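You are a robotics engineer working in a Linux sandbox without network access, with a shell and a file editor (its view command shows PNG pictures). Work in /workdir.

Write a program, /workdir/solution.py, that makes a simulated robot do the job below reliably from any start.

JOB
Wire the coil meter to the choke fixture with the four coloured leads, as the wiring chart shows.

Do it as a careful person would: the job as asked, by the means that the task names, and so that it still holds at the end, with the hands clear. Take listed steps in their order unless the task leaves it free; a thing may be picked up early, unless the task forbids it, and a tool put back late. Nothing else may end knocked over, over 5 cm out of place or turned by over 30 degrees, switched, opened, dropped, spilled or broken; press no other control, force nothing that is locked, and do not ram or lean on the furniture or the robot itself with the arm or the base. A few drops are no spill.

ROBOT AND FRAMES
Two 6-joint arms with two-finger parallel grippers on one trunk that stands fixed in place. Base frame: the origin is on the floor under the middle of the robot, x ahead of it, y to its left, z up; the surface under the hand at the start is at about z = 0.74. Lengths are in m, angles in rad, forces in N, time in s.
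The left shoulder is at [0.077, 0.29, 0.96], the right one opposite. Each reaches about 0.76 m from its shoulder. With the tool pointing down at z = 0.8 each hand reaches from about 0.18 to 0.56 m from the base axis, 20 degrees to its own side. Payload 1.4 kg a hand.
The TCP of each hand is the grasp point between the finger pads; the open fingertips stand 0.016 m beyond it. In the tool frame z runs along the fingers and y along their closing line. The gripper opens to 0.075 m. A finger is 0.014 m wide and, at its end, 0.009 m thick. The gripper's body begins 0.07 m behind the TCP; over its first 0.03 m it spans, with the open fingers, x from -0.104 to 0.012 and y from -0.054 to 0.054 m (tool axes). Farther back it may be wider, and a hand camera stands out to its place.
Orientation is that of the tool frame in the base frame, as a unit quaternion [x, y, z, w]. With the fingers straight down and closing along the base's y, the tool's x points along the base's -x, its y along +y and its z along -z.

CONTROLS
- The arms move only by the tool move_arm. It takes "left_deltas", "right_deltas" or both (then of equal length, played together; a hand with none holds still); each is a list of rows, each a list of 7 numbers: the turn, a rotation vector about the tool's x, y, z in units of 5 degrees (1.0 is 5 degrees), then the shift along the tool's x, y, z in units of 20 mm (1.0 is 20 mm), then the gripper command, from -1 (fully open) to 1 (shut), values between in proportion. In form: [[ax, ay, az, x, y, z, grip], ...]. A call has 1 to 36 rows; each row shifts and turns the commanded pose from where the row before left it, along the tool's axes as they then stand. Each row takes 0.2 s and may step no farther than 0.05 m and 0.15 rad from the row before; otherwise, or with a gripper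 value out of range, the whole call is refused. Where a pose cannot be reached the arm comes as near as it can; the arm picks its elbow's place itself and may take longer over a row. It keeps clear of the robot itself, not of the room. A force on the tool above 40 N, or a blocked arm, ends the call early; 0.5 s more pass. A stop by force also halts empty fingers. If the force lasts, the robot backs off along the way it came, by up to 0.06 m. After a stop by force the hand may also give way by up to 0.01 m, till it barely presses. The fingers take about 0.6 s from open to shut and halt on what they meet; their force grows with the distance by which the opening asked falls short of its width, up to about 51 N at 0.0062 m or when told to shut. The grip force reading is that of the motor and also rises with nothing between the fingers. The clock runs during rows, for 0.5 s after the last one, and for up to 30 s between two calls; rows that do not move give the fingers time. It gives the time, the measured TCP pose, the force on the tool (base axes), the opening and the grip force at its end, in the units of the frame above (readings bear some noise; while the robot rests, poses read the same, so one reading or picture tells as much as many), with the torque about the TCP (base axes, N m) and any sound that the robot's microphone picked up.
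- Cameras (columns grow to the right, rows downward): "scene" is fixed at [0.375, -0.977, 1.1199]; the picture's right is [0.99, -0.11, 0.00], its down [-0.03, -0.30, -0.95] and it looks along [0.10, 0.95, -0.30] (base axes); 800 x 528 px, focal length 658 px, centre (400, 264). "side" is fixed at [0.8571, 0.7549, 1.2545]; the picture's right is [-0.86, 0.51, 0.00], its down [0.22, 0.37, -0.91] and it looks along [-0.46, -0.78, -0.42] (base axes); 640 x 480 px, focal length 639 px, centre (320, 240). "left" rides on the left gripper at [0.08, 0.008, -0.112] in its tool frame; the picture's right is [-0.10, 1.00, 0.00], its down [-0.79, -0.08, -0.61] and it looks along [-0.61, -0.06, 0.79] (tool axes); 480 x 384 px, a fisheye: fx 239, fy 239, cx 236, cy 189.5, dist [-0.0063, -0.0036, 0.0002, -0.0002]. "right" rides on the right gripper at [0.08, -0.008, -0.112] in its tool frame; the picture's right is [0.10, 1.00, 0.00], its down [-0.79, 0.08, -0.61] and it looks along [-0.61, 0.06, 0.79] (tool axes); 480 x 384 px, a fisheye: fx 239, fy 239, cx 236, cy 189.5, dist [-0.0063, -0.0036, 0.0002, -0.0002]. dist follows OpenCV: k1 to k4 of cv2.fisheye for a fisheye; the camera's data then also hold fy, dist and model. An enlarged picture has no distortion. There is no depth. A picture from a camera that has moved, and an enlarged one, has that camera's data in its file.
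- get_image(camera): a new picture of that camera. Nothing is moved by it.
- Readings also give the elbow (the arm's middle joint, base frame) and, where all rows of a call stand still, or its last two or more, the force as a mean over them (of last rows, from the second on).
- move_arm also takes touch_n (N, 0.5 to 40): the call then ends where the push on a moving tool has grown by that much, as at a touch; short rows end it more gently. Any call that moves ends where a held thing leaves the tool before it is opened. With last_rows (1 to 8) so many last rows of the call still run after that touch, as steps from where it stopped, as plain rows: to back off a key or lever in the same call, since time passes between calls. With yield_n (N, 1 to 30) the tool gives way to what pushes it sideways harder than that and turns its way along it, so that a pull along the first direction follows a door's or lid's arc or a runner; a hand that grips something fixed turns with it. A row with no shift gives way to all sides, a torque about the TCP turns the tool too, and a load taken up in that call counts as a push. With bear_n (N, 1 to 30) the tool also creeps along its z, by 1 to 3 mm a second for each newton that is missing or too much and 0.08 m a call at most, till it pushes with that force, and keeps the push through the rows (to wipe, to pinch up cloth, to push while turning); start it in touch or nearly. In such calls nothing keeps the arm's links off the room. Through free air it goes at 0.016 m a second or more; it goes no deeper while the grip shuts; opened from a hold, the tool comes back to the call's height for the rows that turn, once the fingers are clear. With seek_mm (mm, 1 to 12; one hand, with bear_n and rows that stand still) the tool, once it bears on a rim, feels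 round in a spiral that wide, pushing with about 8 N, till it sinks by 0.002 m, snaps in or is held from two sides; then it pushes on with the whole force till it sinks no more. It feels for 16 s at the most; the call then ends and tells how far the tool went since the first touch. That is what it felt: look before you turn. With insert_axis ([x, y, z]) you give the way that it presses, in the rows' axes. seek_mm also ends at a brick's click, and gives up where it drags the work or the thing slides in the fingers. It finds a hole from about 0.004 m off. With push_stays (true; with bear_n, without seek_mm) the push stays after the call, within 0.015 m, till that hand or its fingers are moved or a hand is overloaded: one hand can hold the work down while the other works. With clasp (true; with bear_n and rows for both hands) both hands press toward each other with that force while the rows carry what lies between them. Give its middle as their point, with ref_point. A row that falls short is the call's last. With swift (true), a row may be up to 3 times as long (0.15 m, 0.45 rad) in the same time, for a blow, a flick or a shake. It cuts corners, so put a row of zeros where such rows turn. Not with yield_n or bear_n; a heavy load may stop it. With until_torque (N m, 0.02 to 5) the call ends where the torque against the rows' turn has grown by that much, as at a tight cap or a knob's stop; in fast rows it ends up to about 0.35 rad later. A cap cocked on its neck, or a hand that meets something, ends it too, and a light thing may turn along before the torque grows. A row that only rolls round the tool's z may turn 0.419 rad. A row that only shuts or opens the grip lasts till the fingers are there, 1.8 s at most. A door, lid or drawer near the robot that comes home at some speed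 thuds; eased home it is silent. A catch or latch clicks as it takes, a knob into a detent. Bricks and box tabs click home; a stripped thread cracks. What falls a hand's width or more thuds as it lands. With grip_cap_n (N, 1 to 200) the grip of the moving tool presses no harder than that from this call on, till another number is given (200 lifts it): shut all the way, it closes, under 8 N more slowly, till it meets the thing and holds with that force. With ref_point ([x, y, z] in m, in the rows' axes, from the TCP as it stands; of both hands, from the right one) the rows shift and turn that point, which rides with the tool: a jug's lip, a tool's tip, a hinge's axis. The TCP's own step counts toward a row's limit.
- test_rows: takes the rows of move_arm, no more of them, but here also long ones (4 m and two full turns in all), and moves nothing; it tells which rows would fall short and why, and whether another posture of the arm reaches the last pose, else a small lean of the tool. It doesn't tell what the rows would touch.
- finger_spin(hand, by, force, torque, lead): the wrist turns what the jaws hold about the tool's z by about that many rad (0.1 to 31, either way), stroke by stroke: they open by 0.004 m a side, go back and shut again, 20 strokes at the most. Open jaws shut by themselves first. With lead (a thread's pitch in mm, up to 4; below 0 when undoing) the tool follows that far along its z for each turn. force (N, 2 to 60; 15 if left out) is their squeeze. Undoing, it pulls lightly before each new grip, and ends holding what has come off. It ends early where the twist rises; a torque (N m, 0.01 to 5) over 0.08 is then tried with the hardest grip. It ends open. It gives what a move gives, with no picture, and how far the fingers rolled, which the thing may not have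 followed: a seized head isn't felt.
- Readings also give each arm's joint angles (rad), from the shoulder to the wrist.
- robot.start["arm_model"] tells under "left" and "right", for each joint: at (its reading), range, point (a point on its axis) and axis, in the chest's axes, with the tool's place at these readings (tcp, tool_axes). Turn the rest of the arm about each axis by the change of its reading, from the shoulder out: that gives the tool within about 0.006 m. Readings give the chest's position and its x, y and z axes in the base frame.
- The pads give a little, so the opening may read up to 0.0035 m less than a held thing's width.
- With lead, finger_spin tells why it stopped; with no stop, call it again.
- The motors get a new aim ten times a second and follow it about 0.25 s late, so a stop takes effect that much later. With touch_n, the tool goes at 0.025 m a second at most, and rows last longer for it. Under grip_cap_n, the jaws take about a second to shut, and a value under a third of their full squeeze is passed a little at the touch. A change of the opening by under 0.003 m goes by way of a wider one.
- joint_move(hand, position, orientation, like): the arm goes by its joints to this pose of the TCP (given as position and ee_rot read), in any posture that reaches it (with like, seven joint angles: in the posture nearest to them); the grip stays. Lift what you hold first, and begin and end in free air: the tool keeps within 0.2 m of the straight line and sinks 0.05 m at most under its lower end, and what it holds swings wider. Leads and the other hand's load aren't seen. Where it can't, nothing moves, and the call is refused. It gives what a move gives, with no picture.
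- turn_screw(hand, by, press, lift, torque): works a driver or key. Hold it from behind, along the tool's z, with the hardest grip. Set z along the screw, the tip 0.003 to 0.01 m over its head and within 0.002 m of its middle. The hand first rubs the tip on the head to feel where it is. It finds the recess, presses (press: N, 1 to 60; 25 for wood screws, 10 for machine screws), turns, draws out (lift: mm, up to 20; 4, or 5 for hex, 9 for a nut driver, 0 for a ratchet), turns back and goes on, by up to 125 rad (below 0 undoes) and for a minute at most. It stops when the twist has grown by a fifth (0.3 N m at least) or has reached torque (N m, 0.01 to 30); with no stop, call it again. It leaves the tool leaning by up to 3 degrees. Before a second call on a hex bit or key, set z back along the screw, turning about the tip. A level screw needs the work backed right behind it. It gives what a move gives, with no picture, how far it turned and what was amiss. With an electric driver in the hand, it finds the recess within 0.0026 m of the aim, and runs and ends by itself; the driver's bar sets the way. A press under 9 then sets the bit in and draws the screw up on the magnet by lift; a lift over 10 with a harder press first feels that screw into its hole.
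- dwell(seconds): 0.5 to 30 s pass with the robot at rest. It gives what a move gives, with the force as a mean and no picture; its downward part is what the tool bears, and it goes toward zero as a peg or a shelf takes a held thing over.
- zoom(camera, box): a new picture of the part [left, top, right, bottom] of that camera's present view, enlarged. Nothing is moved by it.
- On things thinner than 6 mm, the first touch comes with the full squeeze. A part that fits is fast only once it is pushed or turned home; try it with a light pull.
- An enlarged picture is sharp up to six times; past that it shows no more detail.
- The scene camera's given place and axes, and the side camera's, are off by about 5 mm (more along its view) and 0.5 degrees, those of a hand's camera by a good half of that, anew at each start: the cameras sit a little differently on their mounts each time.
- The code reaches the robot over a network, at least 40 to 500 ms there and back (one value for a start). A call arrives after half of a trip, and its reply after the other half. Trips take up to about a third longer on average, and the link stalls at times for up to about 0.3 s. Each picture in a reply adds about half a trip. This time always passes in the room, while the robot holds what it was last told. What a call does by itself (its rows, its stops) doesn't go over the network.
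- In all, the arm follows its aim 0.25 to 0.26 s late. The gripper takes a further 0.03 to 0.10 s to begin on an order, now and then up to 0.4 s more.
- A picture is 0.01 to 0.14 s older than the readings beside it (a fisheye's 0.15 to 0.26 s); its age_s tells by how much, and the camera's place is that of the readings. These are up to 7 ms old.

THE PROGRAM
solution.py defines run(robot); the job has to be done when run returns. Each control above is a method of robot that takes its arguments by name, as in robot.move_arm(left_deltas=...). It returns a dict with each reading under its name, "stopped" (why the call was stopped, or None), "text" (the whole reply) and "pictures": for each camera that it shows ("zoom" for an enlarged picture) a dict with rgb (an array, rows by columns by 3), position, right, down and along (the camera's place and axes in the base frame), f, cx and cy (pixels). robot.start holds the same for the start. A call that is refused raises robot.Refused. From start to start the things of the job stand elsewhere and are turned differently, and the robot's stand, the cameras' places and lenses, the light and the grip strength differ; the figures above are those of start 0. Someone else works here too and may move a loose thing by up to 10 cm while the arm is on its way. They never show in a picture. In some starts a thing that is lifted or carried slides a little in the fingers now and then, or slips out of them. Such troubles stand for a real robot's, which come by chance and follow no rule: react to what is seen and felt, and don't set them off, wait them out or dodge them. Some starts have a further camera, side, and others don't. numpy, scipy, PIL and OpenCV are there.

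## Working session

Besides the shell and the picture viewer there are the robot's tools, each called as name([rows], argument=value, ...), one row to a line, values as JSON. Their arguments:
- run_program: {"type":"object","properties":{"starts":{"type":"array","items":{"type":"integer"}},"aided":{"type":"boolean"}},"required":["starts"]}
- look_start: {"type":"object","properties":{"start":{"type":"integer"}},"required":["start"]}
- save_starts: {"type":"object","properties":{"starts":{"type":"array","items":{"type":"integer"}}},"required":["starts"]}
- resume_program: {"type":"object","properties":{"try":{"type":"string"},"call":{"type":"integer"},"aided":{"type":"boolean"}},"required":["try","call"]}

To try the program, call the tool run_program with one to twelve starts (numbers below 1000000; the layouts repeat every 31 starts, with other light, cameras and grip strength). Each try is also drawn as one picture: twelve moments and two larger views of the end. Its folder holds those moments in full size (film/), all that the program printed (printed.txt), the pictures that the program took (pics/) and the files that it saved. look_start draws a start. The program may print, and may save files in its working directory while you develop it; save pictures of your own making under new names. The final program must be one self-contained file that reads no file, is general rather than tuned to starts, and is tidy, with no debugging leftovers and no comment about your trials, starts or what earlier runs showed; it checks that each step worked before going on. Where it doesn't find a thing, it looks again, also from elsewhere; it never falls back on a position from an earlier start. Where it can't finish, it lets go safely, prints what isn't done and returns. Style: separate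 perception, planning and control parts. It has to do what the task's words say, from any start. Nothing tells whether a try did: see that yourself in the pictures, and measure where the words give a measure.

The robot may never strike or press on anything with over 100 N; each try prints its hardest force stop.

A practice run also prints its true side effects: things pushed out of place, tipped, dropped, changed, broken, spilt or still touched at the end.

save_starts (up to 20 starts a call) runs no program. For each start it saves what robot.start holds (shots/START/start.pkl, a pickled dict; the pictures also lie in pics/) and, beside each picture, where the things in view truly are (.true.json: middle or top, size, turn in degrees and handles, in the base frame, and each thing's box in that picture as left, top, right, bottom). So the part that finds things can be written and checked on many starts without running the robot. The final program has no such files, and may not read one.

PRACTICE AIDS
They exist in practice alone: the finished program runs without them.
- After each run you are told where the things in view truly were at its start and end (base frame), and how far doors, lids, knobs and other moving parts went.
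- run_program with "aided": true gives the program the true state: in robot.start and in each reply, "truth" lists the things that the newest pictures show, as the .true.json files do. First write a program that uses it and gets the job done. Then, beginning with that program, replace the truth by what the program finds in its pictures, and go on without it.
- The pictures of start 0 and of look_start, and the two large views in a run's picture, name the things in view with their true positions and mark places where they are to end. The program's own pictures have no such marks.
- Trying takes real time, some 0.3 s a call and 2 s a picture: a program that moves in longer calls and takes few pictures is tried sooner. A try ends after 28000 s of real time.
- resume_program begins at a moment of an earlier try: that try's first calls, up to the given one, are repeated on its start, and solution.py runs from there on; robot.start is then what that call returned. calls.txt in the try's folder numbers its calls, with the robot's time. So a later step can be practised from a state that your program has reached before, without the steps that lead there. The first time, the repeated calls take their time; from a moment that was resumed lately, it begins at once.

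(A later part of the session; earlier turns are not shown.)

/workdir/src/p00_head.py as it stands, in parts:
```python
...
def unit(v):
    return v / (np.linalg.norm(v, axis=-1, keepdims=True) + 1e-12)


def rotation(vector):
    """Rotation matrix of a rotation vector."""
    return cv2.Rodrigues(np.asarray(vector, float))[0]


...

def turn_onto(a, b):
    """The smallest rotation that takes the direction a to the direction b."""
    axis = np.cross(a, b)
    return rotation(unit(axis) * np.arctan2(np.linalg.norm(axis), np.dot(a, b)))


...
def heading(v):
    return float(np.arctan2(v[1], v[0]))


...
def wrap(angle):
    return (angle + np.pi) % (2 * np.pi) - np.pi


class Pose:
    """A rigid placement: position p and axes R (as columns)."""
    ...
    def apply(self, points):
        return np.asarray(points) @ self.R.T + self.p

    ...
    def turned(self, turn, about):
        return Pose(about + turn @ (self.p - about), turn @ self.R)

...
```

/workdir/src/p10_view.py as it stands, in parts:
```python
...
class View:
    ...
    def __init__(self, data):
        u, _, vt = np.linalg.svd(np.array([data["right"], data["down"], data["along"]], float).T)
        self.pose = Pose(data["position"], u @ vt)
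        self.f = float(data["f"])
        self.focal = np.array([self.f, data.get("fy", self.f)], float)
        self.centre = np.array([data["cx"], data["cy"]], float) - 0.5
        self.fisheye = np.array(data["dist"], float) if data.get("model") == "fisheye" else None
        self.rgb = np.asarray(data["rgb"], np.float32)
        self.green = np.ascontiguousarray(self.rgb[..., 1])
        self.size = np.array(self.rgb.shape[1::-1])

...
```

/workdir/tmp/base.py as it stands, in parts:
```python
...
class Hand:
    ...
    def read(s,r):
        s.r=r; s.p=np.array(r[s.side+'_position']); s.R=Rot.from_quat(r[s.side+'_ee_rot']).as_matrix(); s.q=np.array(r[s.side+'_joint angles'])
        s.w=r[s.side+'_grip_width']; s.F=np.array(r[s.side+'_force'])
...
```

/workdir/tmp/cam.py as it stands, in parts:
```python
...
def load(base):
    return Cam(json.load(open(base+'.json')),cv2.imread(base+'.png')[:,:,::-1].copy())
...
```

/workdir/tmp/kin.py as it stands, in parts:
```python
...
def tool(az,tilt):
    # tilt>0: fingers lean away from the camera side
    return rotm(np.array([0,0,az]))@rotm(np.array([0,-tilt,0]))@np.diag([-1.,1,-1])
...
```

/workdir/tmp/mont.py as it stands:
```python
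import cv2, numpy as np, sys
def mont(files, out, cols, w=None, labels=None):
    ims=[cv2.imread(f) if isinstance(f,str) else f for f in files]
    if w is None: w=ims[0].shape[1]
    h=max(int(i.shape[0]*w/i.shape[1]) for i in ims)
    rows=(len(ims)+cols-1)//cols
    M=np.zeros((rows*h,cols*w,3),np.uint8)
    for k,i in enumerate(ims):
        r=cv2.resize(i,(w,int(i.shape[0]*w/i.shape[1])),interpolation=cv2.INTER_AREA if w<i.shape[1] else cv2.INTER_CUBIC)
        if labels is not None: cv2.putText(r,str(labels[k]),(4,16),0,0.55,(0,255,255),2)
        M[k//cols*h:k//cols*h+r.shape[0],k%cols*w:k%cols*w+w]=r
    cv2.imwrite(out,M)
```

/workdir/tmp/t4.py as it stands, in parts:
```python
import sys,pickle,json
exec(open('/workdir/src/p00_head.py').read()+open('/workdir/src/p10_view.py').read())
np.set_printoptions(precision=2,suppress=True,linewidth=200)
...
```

```bash
cd /workdir; cat runs/006_start2/printed.txt | head -5 | cut -c1-300; ls runs/006_start2/pics runs/006_start2/film; python -c "
import sys; sys.path.insert(0,'tmp')
from mont import mont
import glob
f=sorted(glob.glob('runs/006_start2/pics/*.png'))
f=[x for x in f if '000_' not in x]
print(f)
mont(f[-12:],'tmp/b.png',4,480,[x.split('/')[-1] for x in f[-12:]])
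"
```

```text
start [([0.409, 0.129, 0.822], -92.0, 5), ([0.262, 0.317, 0.747], -108.0, 90)] [([0.438, 0.165, 0.794], -90.0)]
tilt clk 26.3 p [0.3892 0.1299 0.8273] err mm [-1.8  1.4 -5.7] deg [0.8 0.4 0.3] F [ 0.   0.4 -1.9] w 0.0109 55.9 q [ 0.677  0.243  2.571 -0.536  2.131  0.408] None 3.6s
tilt [([0.401, 0.132, 0.816], -93.0, 8), ([0.262, 0.317, 0.747], -108.0, 90)] [([0.438, 0.165, 0.794], -90.0)]
align clk 27.6 p [0.3913 0.1276 0.8272] err mm [-1.7  0.1 -2.8] deg [0.6 0.2 0.1] F [-1.6  1.8  0.7] w 0.0109 56.3 q [ 0.677  0.251  2.564 -0.541  2.131  0.41 ] None 2.9s
align [([0.404, 0.13, 0.816], -93.0, 7), ([0.262, 0.317, 0.747], -108.0, 90)] [([0.438, 0.165, 0.794], -90.0)]
runs/006_start2/film:
00_0s.png
01_6s.png
02_6s.png
03_11s.png
04_11s.png
05_17s.png
06_17s.png
07_23s.png
08_23s.png
09_46s.png
10_46s.png
11_51s.png

runs/006_start2/pics:
034_zoom.json
034_zoom.png
036_zoom.json
036_zoom.png
038_zoom.json
038_zoom.png
041_zoom.json
041_zoom.png
042_side.json
042_side.png
044_zoom.json
044_zoom.png
046_zoom.json
046_zoom.png
048_zoom.json
048_zoom.png
049_side.json
049_side.png
['runs/006_start2/pics/034_zoom.png', 'runs/006_start2/pics/036_zoom.png', 'runs/006_start2/pics/038_zoom.png', 'runs/006_start2/pics/041_zoom.png', 'runs/006_start2/pics/042_side.png', 'runs/006_start2/pics/044_zoom.png', 'runs/006_start2/pics/046_zoom.png', 'runs/006_start2/pics/048_zoom.png', 'runs/006_start2/pics/049_side.png']
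```

View /workdir/tmp/b.png

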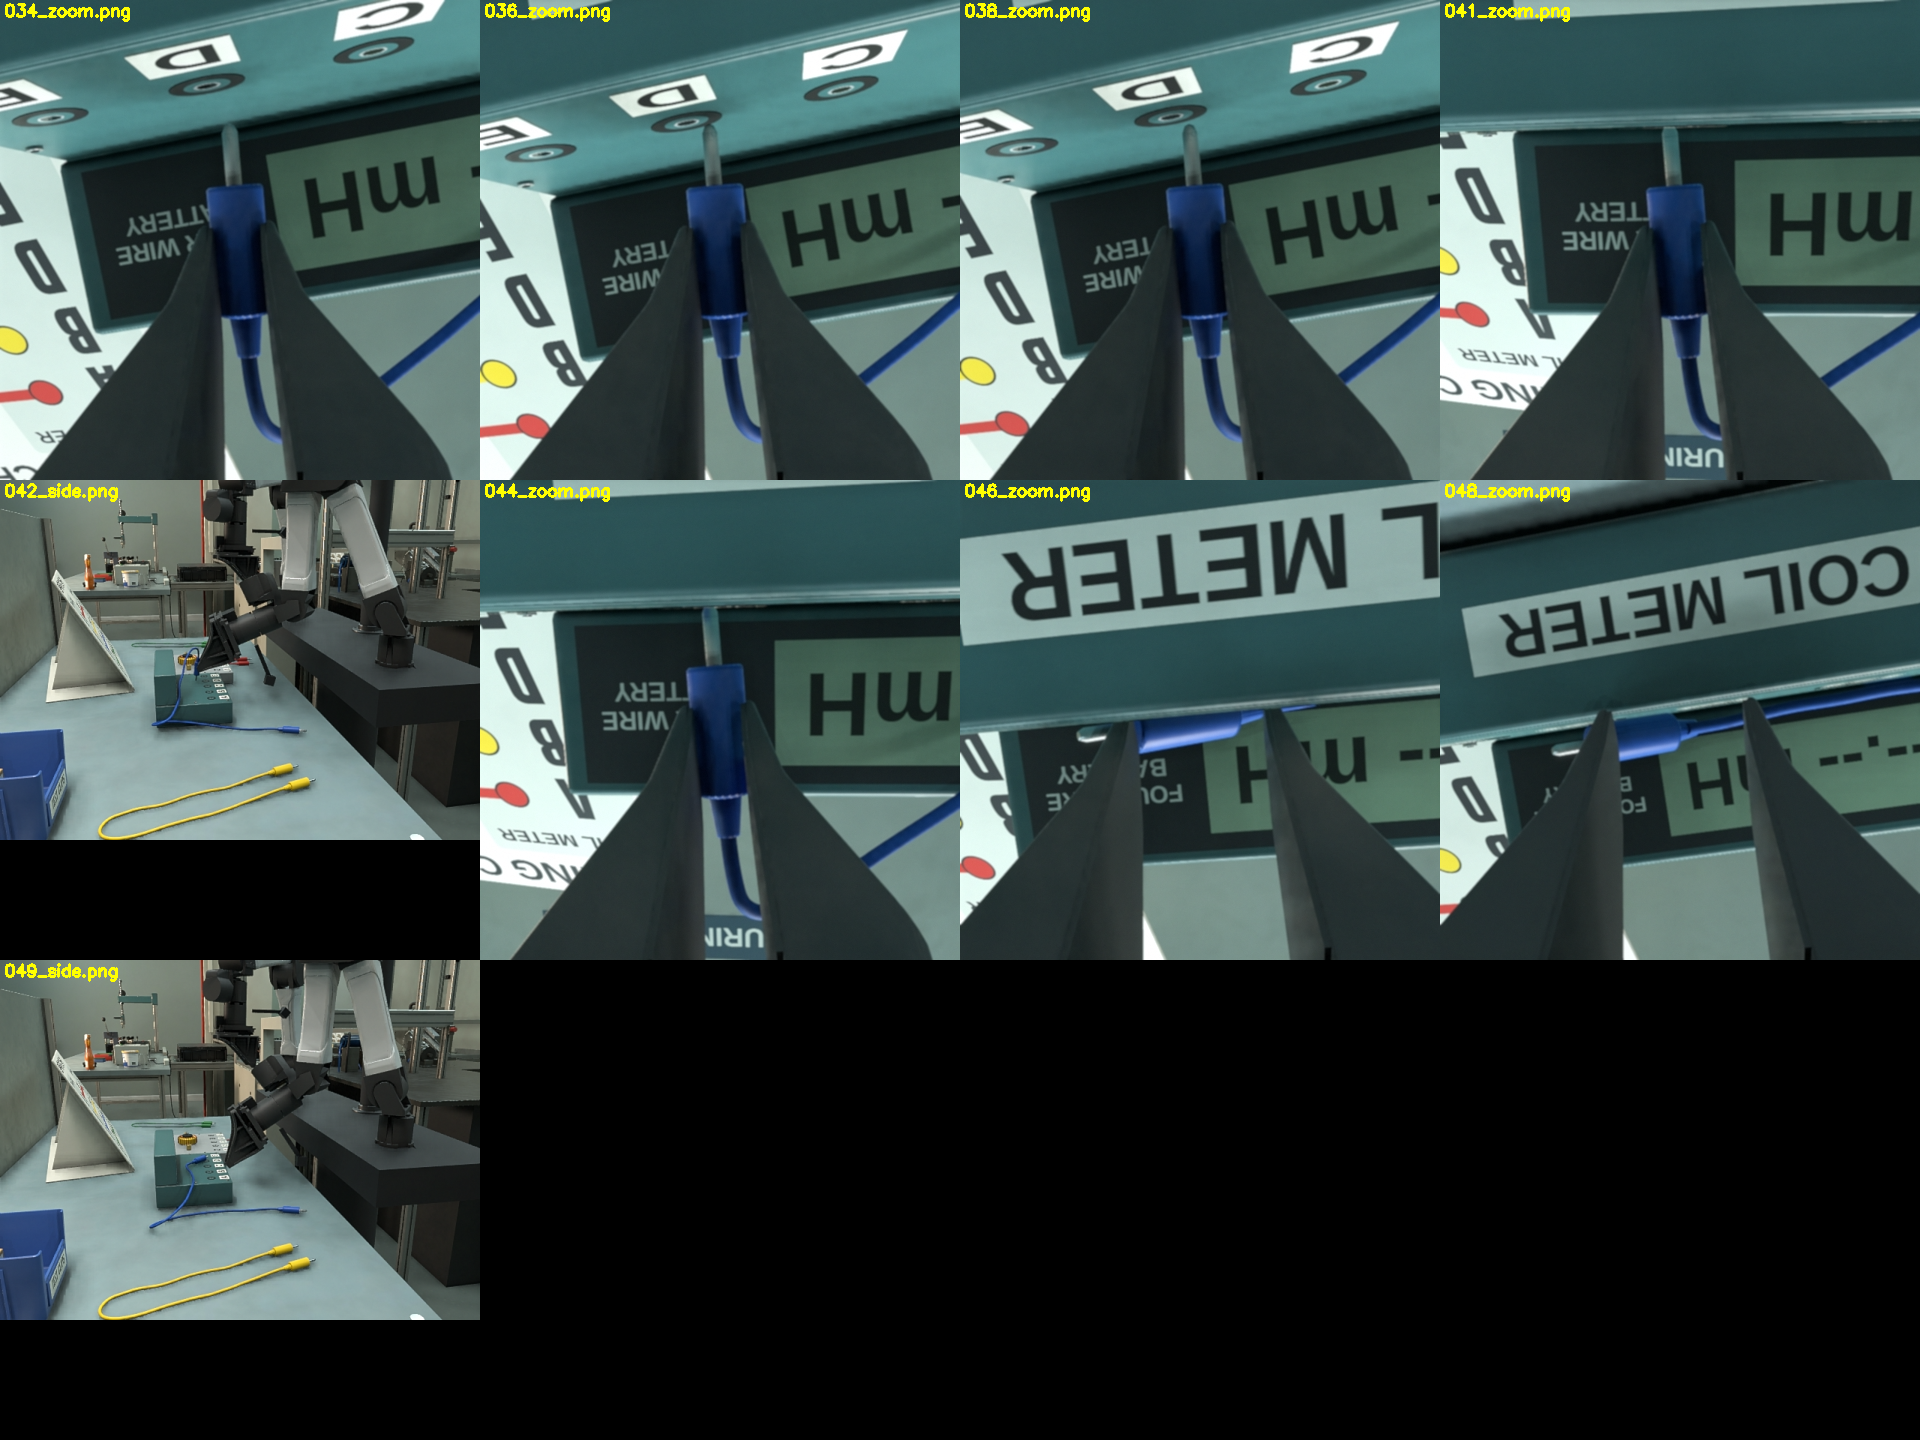

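```bash
cd /workdir; cat > src/p50_chain.py <<'EOF'


# ======================================================================
# Planning: the arm's joints
# ======================================================================

class Chain:
    """Kinematics of one arm: a swivel, three parallel hinges and two crossing wrist axes."""

    SQUARE = np.array([0, 0, np.pi / 2, 0, np.pi / 2, 0])

    def __init__(self, model, chest):
        used = [i for i, (low, high) in enumerate(model["range"]) if high > low]
        self.limits = np.array(model["range"], float)[used]
        self.zero = np.array(model["at"], float)[used]
        self.points = chest.apply(np.array(model["point"], float)[used])
        self.axes = unit(np.array(model["axis"], float)[used]) @ chest.R.T
        self.tool = chest @ Pose(model["tcp"], nearest_rotation(np.array(model["tool_axes"]).T))
        self.tool, self.points, self.axes = self.links(self.SQUARE)
        self.zero = self.SQUARE
        self.points[:, 1] = self.points[0, 1]
        self.axes = np.round(self.axes)
        self.crossing = np.array([self.points[4, 0], self.points[0, 1], self.points[5, 2]])

    def links(self, q):
        """The tool's pose, and a point on each joint's axis with that axis."""
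        moved, points, axes = Pose(np.zeros(3)), [], []
        for point, axis, angle in zip(self.points, self.axes, q - self.zero):
            points.append(moved.apply(point))
            axes.append(moved.R @ axis)
            moved = moved.turned(rotation(axes[-1] * angle), points[-1])
        return moved @ self.tool, np.array(points), np.array(axes)

    def pose(self, q):
        return self.links(q)[0]

    def jacobian(self, q, point):
        """How a point on the tool shifts, and how the tool turns, with each joint."""
        _, points, axes = self.links(q)
        return np.vstack([np.cross(axes, point - points).T, axes.T])

    def angles(self, pose):
        """Joint angles for a pose, elbow up; out of reach the elbow comes out straight."""
        def planar(v):
            return complex(v[2], v[0])

        swivel, shoulder, elbow, wrist = self.points[:4]
        turn = pose.R @ self.tool.R.T
        crossing = pose.p + turn @ (self.crossing - self.tool.p)
        q1 = heading(crossing - swivel) * self.axes[0, 2]
        undo = rotation(-q1 * self.axes[0])
        hinge, sideways, roll = self.axes[3:]
        pointing, across = undo @ turn @ roll, (undo @ turn).T @ hinge
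        q5 = np.arcsin(np.clip(pointing @ np.cross(sideways, roll), -1, 1))
        q6 = np.arctan2(np.cross(across, hinge) @ roll, across @ hinge)
        pitch = np.angle(planar(pointing) / planar(roll))
        reach = (planar(undo @ (crossing - swivel) + swivel - shoulder)
                 - np.exp(1j * pitch) * planar(self.crossing - wrist))
        upper, fore = planar(elbow - shoulder), planar(wrist - elbow)
        cosine = (abs(reach) ** 2 - abs(upper) ** 2 - abs(fore) ** 2) / (2 * abs(upper * fore))
        q3 = np.arccos(np.clip(cosine, -1, 1)) - np.angle(fore / upper)
        q2 = np.angle(reach / (upper + np.exp(1j * q3) * fore))
        return self.zero + [q1, q2, q3, wrap(pitch - q2 - q3), q5, q6]
EOF
python - <<'EOF'
import re
s=open('/workdir/src/p00_head.py').read()
s=s.replace('''def turn_onto(a, b):''','''def nearest_rotation(matrix):
    u, _, vt = np.linalg.svd(np.asarray(matrix, float))
    return u @ vt


def turn_onto(a, b):''')
open('/workdir/src/p00_head.py','w').write(s)
s=open('/workdir/src/p10_view.py').read()
s=s.replace('''        u, _, vt = np.linalg.svd(np.array([data["right"], data["down"], data["along"]], float).T)
        self.pose = Pose(data["position"], u @ vt)
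''','''        axes = np.transpose([data["right"], data["down"], data["along"]])
        self.pose = Pose(data["position"], nearest_rotation(axes))
''')
open('/workdir/src/p10_view.py','w').write(s)
EOF
cat > tmp/t6.py <<'EOF'
import pickle,time
exec(''.join(open(f'/workdir/src/{f}.py').read() for f in ('p00_head','p10_view','p50_chain')))
np.set_printoptions(precision=4,suppress=True,linewidth=200)
for st in (0,2,21):
    d=pickle.load(open(f'/workdir/shots/{st}/start.pkl','rb'))
    for side in ('left','right'):
        c=Chain(d['arm_model'][side],Pose(d['chest position'],np.array(d['chest axes']).T))
        if st==0: print(c.points,c.axes,c.tool.p,c.tool.R,c.crossing,sep='\n')
        rng=np.random.default_rng(0); e=[]
        t=time.time()
        for k in range(200):
            q=np.array([0,.6,1.7,0,1.57,0])+rng.uniform(-1,1,6)*[1,.6,1,1.4,1,2]
            e.append(np.abs(c.angles(c.pose(q))-q).max())
        print(side,np.percentile(e,[50,90,100]),time.time()-t)
        if side=='left':
          for tag,sd,p,R,q,w,r in pickle.load(open(f'/workdir/runs/004_start{st}/log.pkl','rb'))[::3]:
            print(tag,(c.angles(Pose(p,R))-q[[0,1,3,4,5,6]])*1000,(c.pose(q[[0,1,3,4,5,6]]).p-p)*1000)
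EOF
python tmp/t6.py
```

```text
[[0.0599 0.2999 0.919 ]
 [0.0799 0.2999 0.9599]
 [0.0799 0.2999 1.2239]
 [0.3249 0.2999 1.2839]
 [0.3989 0.2999 1.3234]
 [0.4342 0.2999 1.2839]]
[[ 0.  0. -1.]
 [-0.  1.  0.]
 [-0.  1. -0.]
 [-0.  1. -0.]
 [ 0.  0.  1.]
 [-1. -0.  0.]]
[0.5652 0.3001 1.2399]
[[-0.0001 -0.0005  1.    ]
 [-0.0001  1.      0.0005]
 [-1.     -0.0001 -0.0001]]
[0.3989 0.2999 1.2839]
left [0. 0. 0.] 0.07142925262451172
above [-0.4362 -1.8768  0.8725 -0.6768 -1.317   0.608 ] [-0.0887  0.1703 -0.352 ]
touch [ 0.5267  0.6444 -1.8495  1.9508  0.8655  0.3485] [-0.1232  0.0651 -0.1746]
hover [ 0.2323 -0.2281 -1.7093  1.8744 -0.5113  1.2327] [-0.0998  0.4195 -0.372 ]
hover2 [ 0.3524 -0.2224 -1.2303  2.3445 -1.6304 -0.2088] [ 0.1458  0.4117 -0.0619]
[[ 0.0601 -0.3001  0.919 ]
 [ 0.0801 -0.3001  0.9599]
 [ 0.0801 -0.3001  1.2239]
 [ 0.3251 -0.3001  1.2839]
 [ 0.3991 -0.3001  1.3235]
 [ 0.4344 -0.3001  1.284 ]]
[[ 0.  0.  1.]
 [-0.  1.  0.]
 [-0.  1. -0.]
 [-0.  1. -0.]
 [ 0.  0. -1.]
 [ 1.  0.  0.]]
[ 0.5654 -0.2998  1.24  ]
[[ 0.0001 -0.0004  1.    ]
 [-0.      1.      0.0004]
 [-1.     -0.      0.0001]]
[ 0.3991 -0.3001  1.284 ]
right [0. 0. 0.] 0.0702812671661377
left [0. 0. 0.] 0.0692281723022461
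above [-0.0613 -1.1809  0.1748  0.4431  0.4744  0.5311] [-0.0015 -0.0706 -0.3041]
touch [ 0.5066  1.4019 -1.7108  1.1475  0.9278 -0.9921] [-0.1637 -0.123   0.0711]
hover [-0.1462 -0.0611  1.1421 -2.8015 -0.404  -1.1238] [-0.0521  0.0014 -0.0743]
hover2 [ 0.2471  1.7588  0.409  -1.5927 -0.7615 -0.1845] [0.1679 0.1192 0.521 ]
right [0. 0. 0.] 0.06883382797241211
left [0. 0. 0.] 0.06919074058532715
above [ 0.5448  0.1582 -0.5256 -0.3841  0.1793  0.9461] [-0.2373  0.1239  0.07  ]
touch [ 1.1782 -1.4051  1.2176 -0.6953  1.9969 -0.2529] [ 0.0303 -0.0549 -0.1895]
hover [ 0.1529  0.2216 -0.1495  1.4619  1.3086  0.8892] [ 0.1296 -0.2463  0.1897]
hover2 [ 1.1389  0.7673 -1.1136  0.1088 -1.5909  0.0926] [0.0277 0.8255 0.0459]
right [0. 0. 0.] 0.06980323791503906
```

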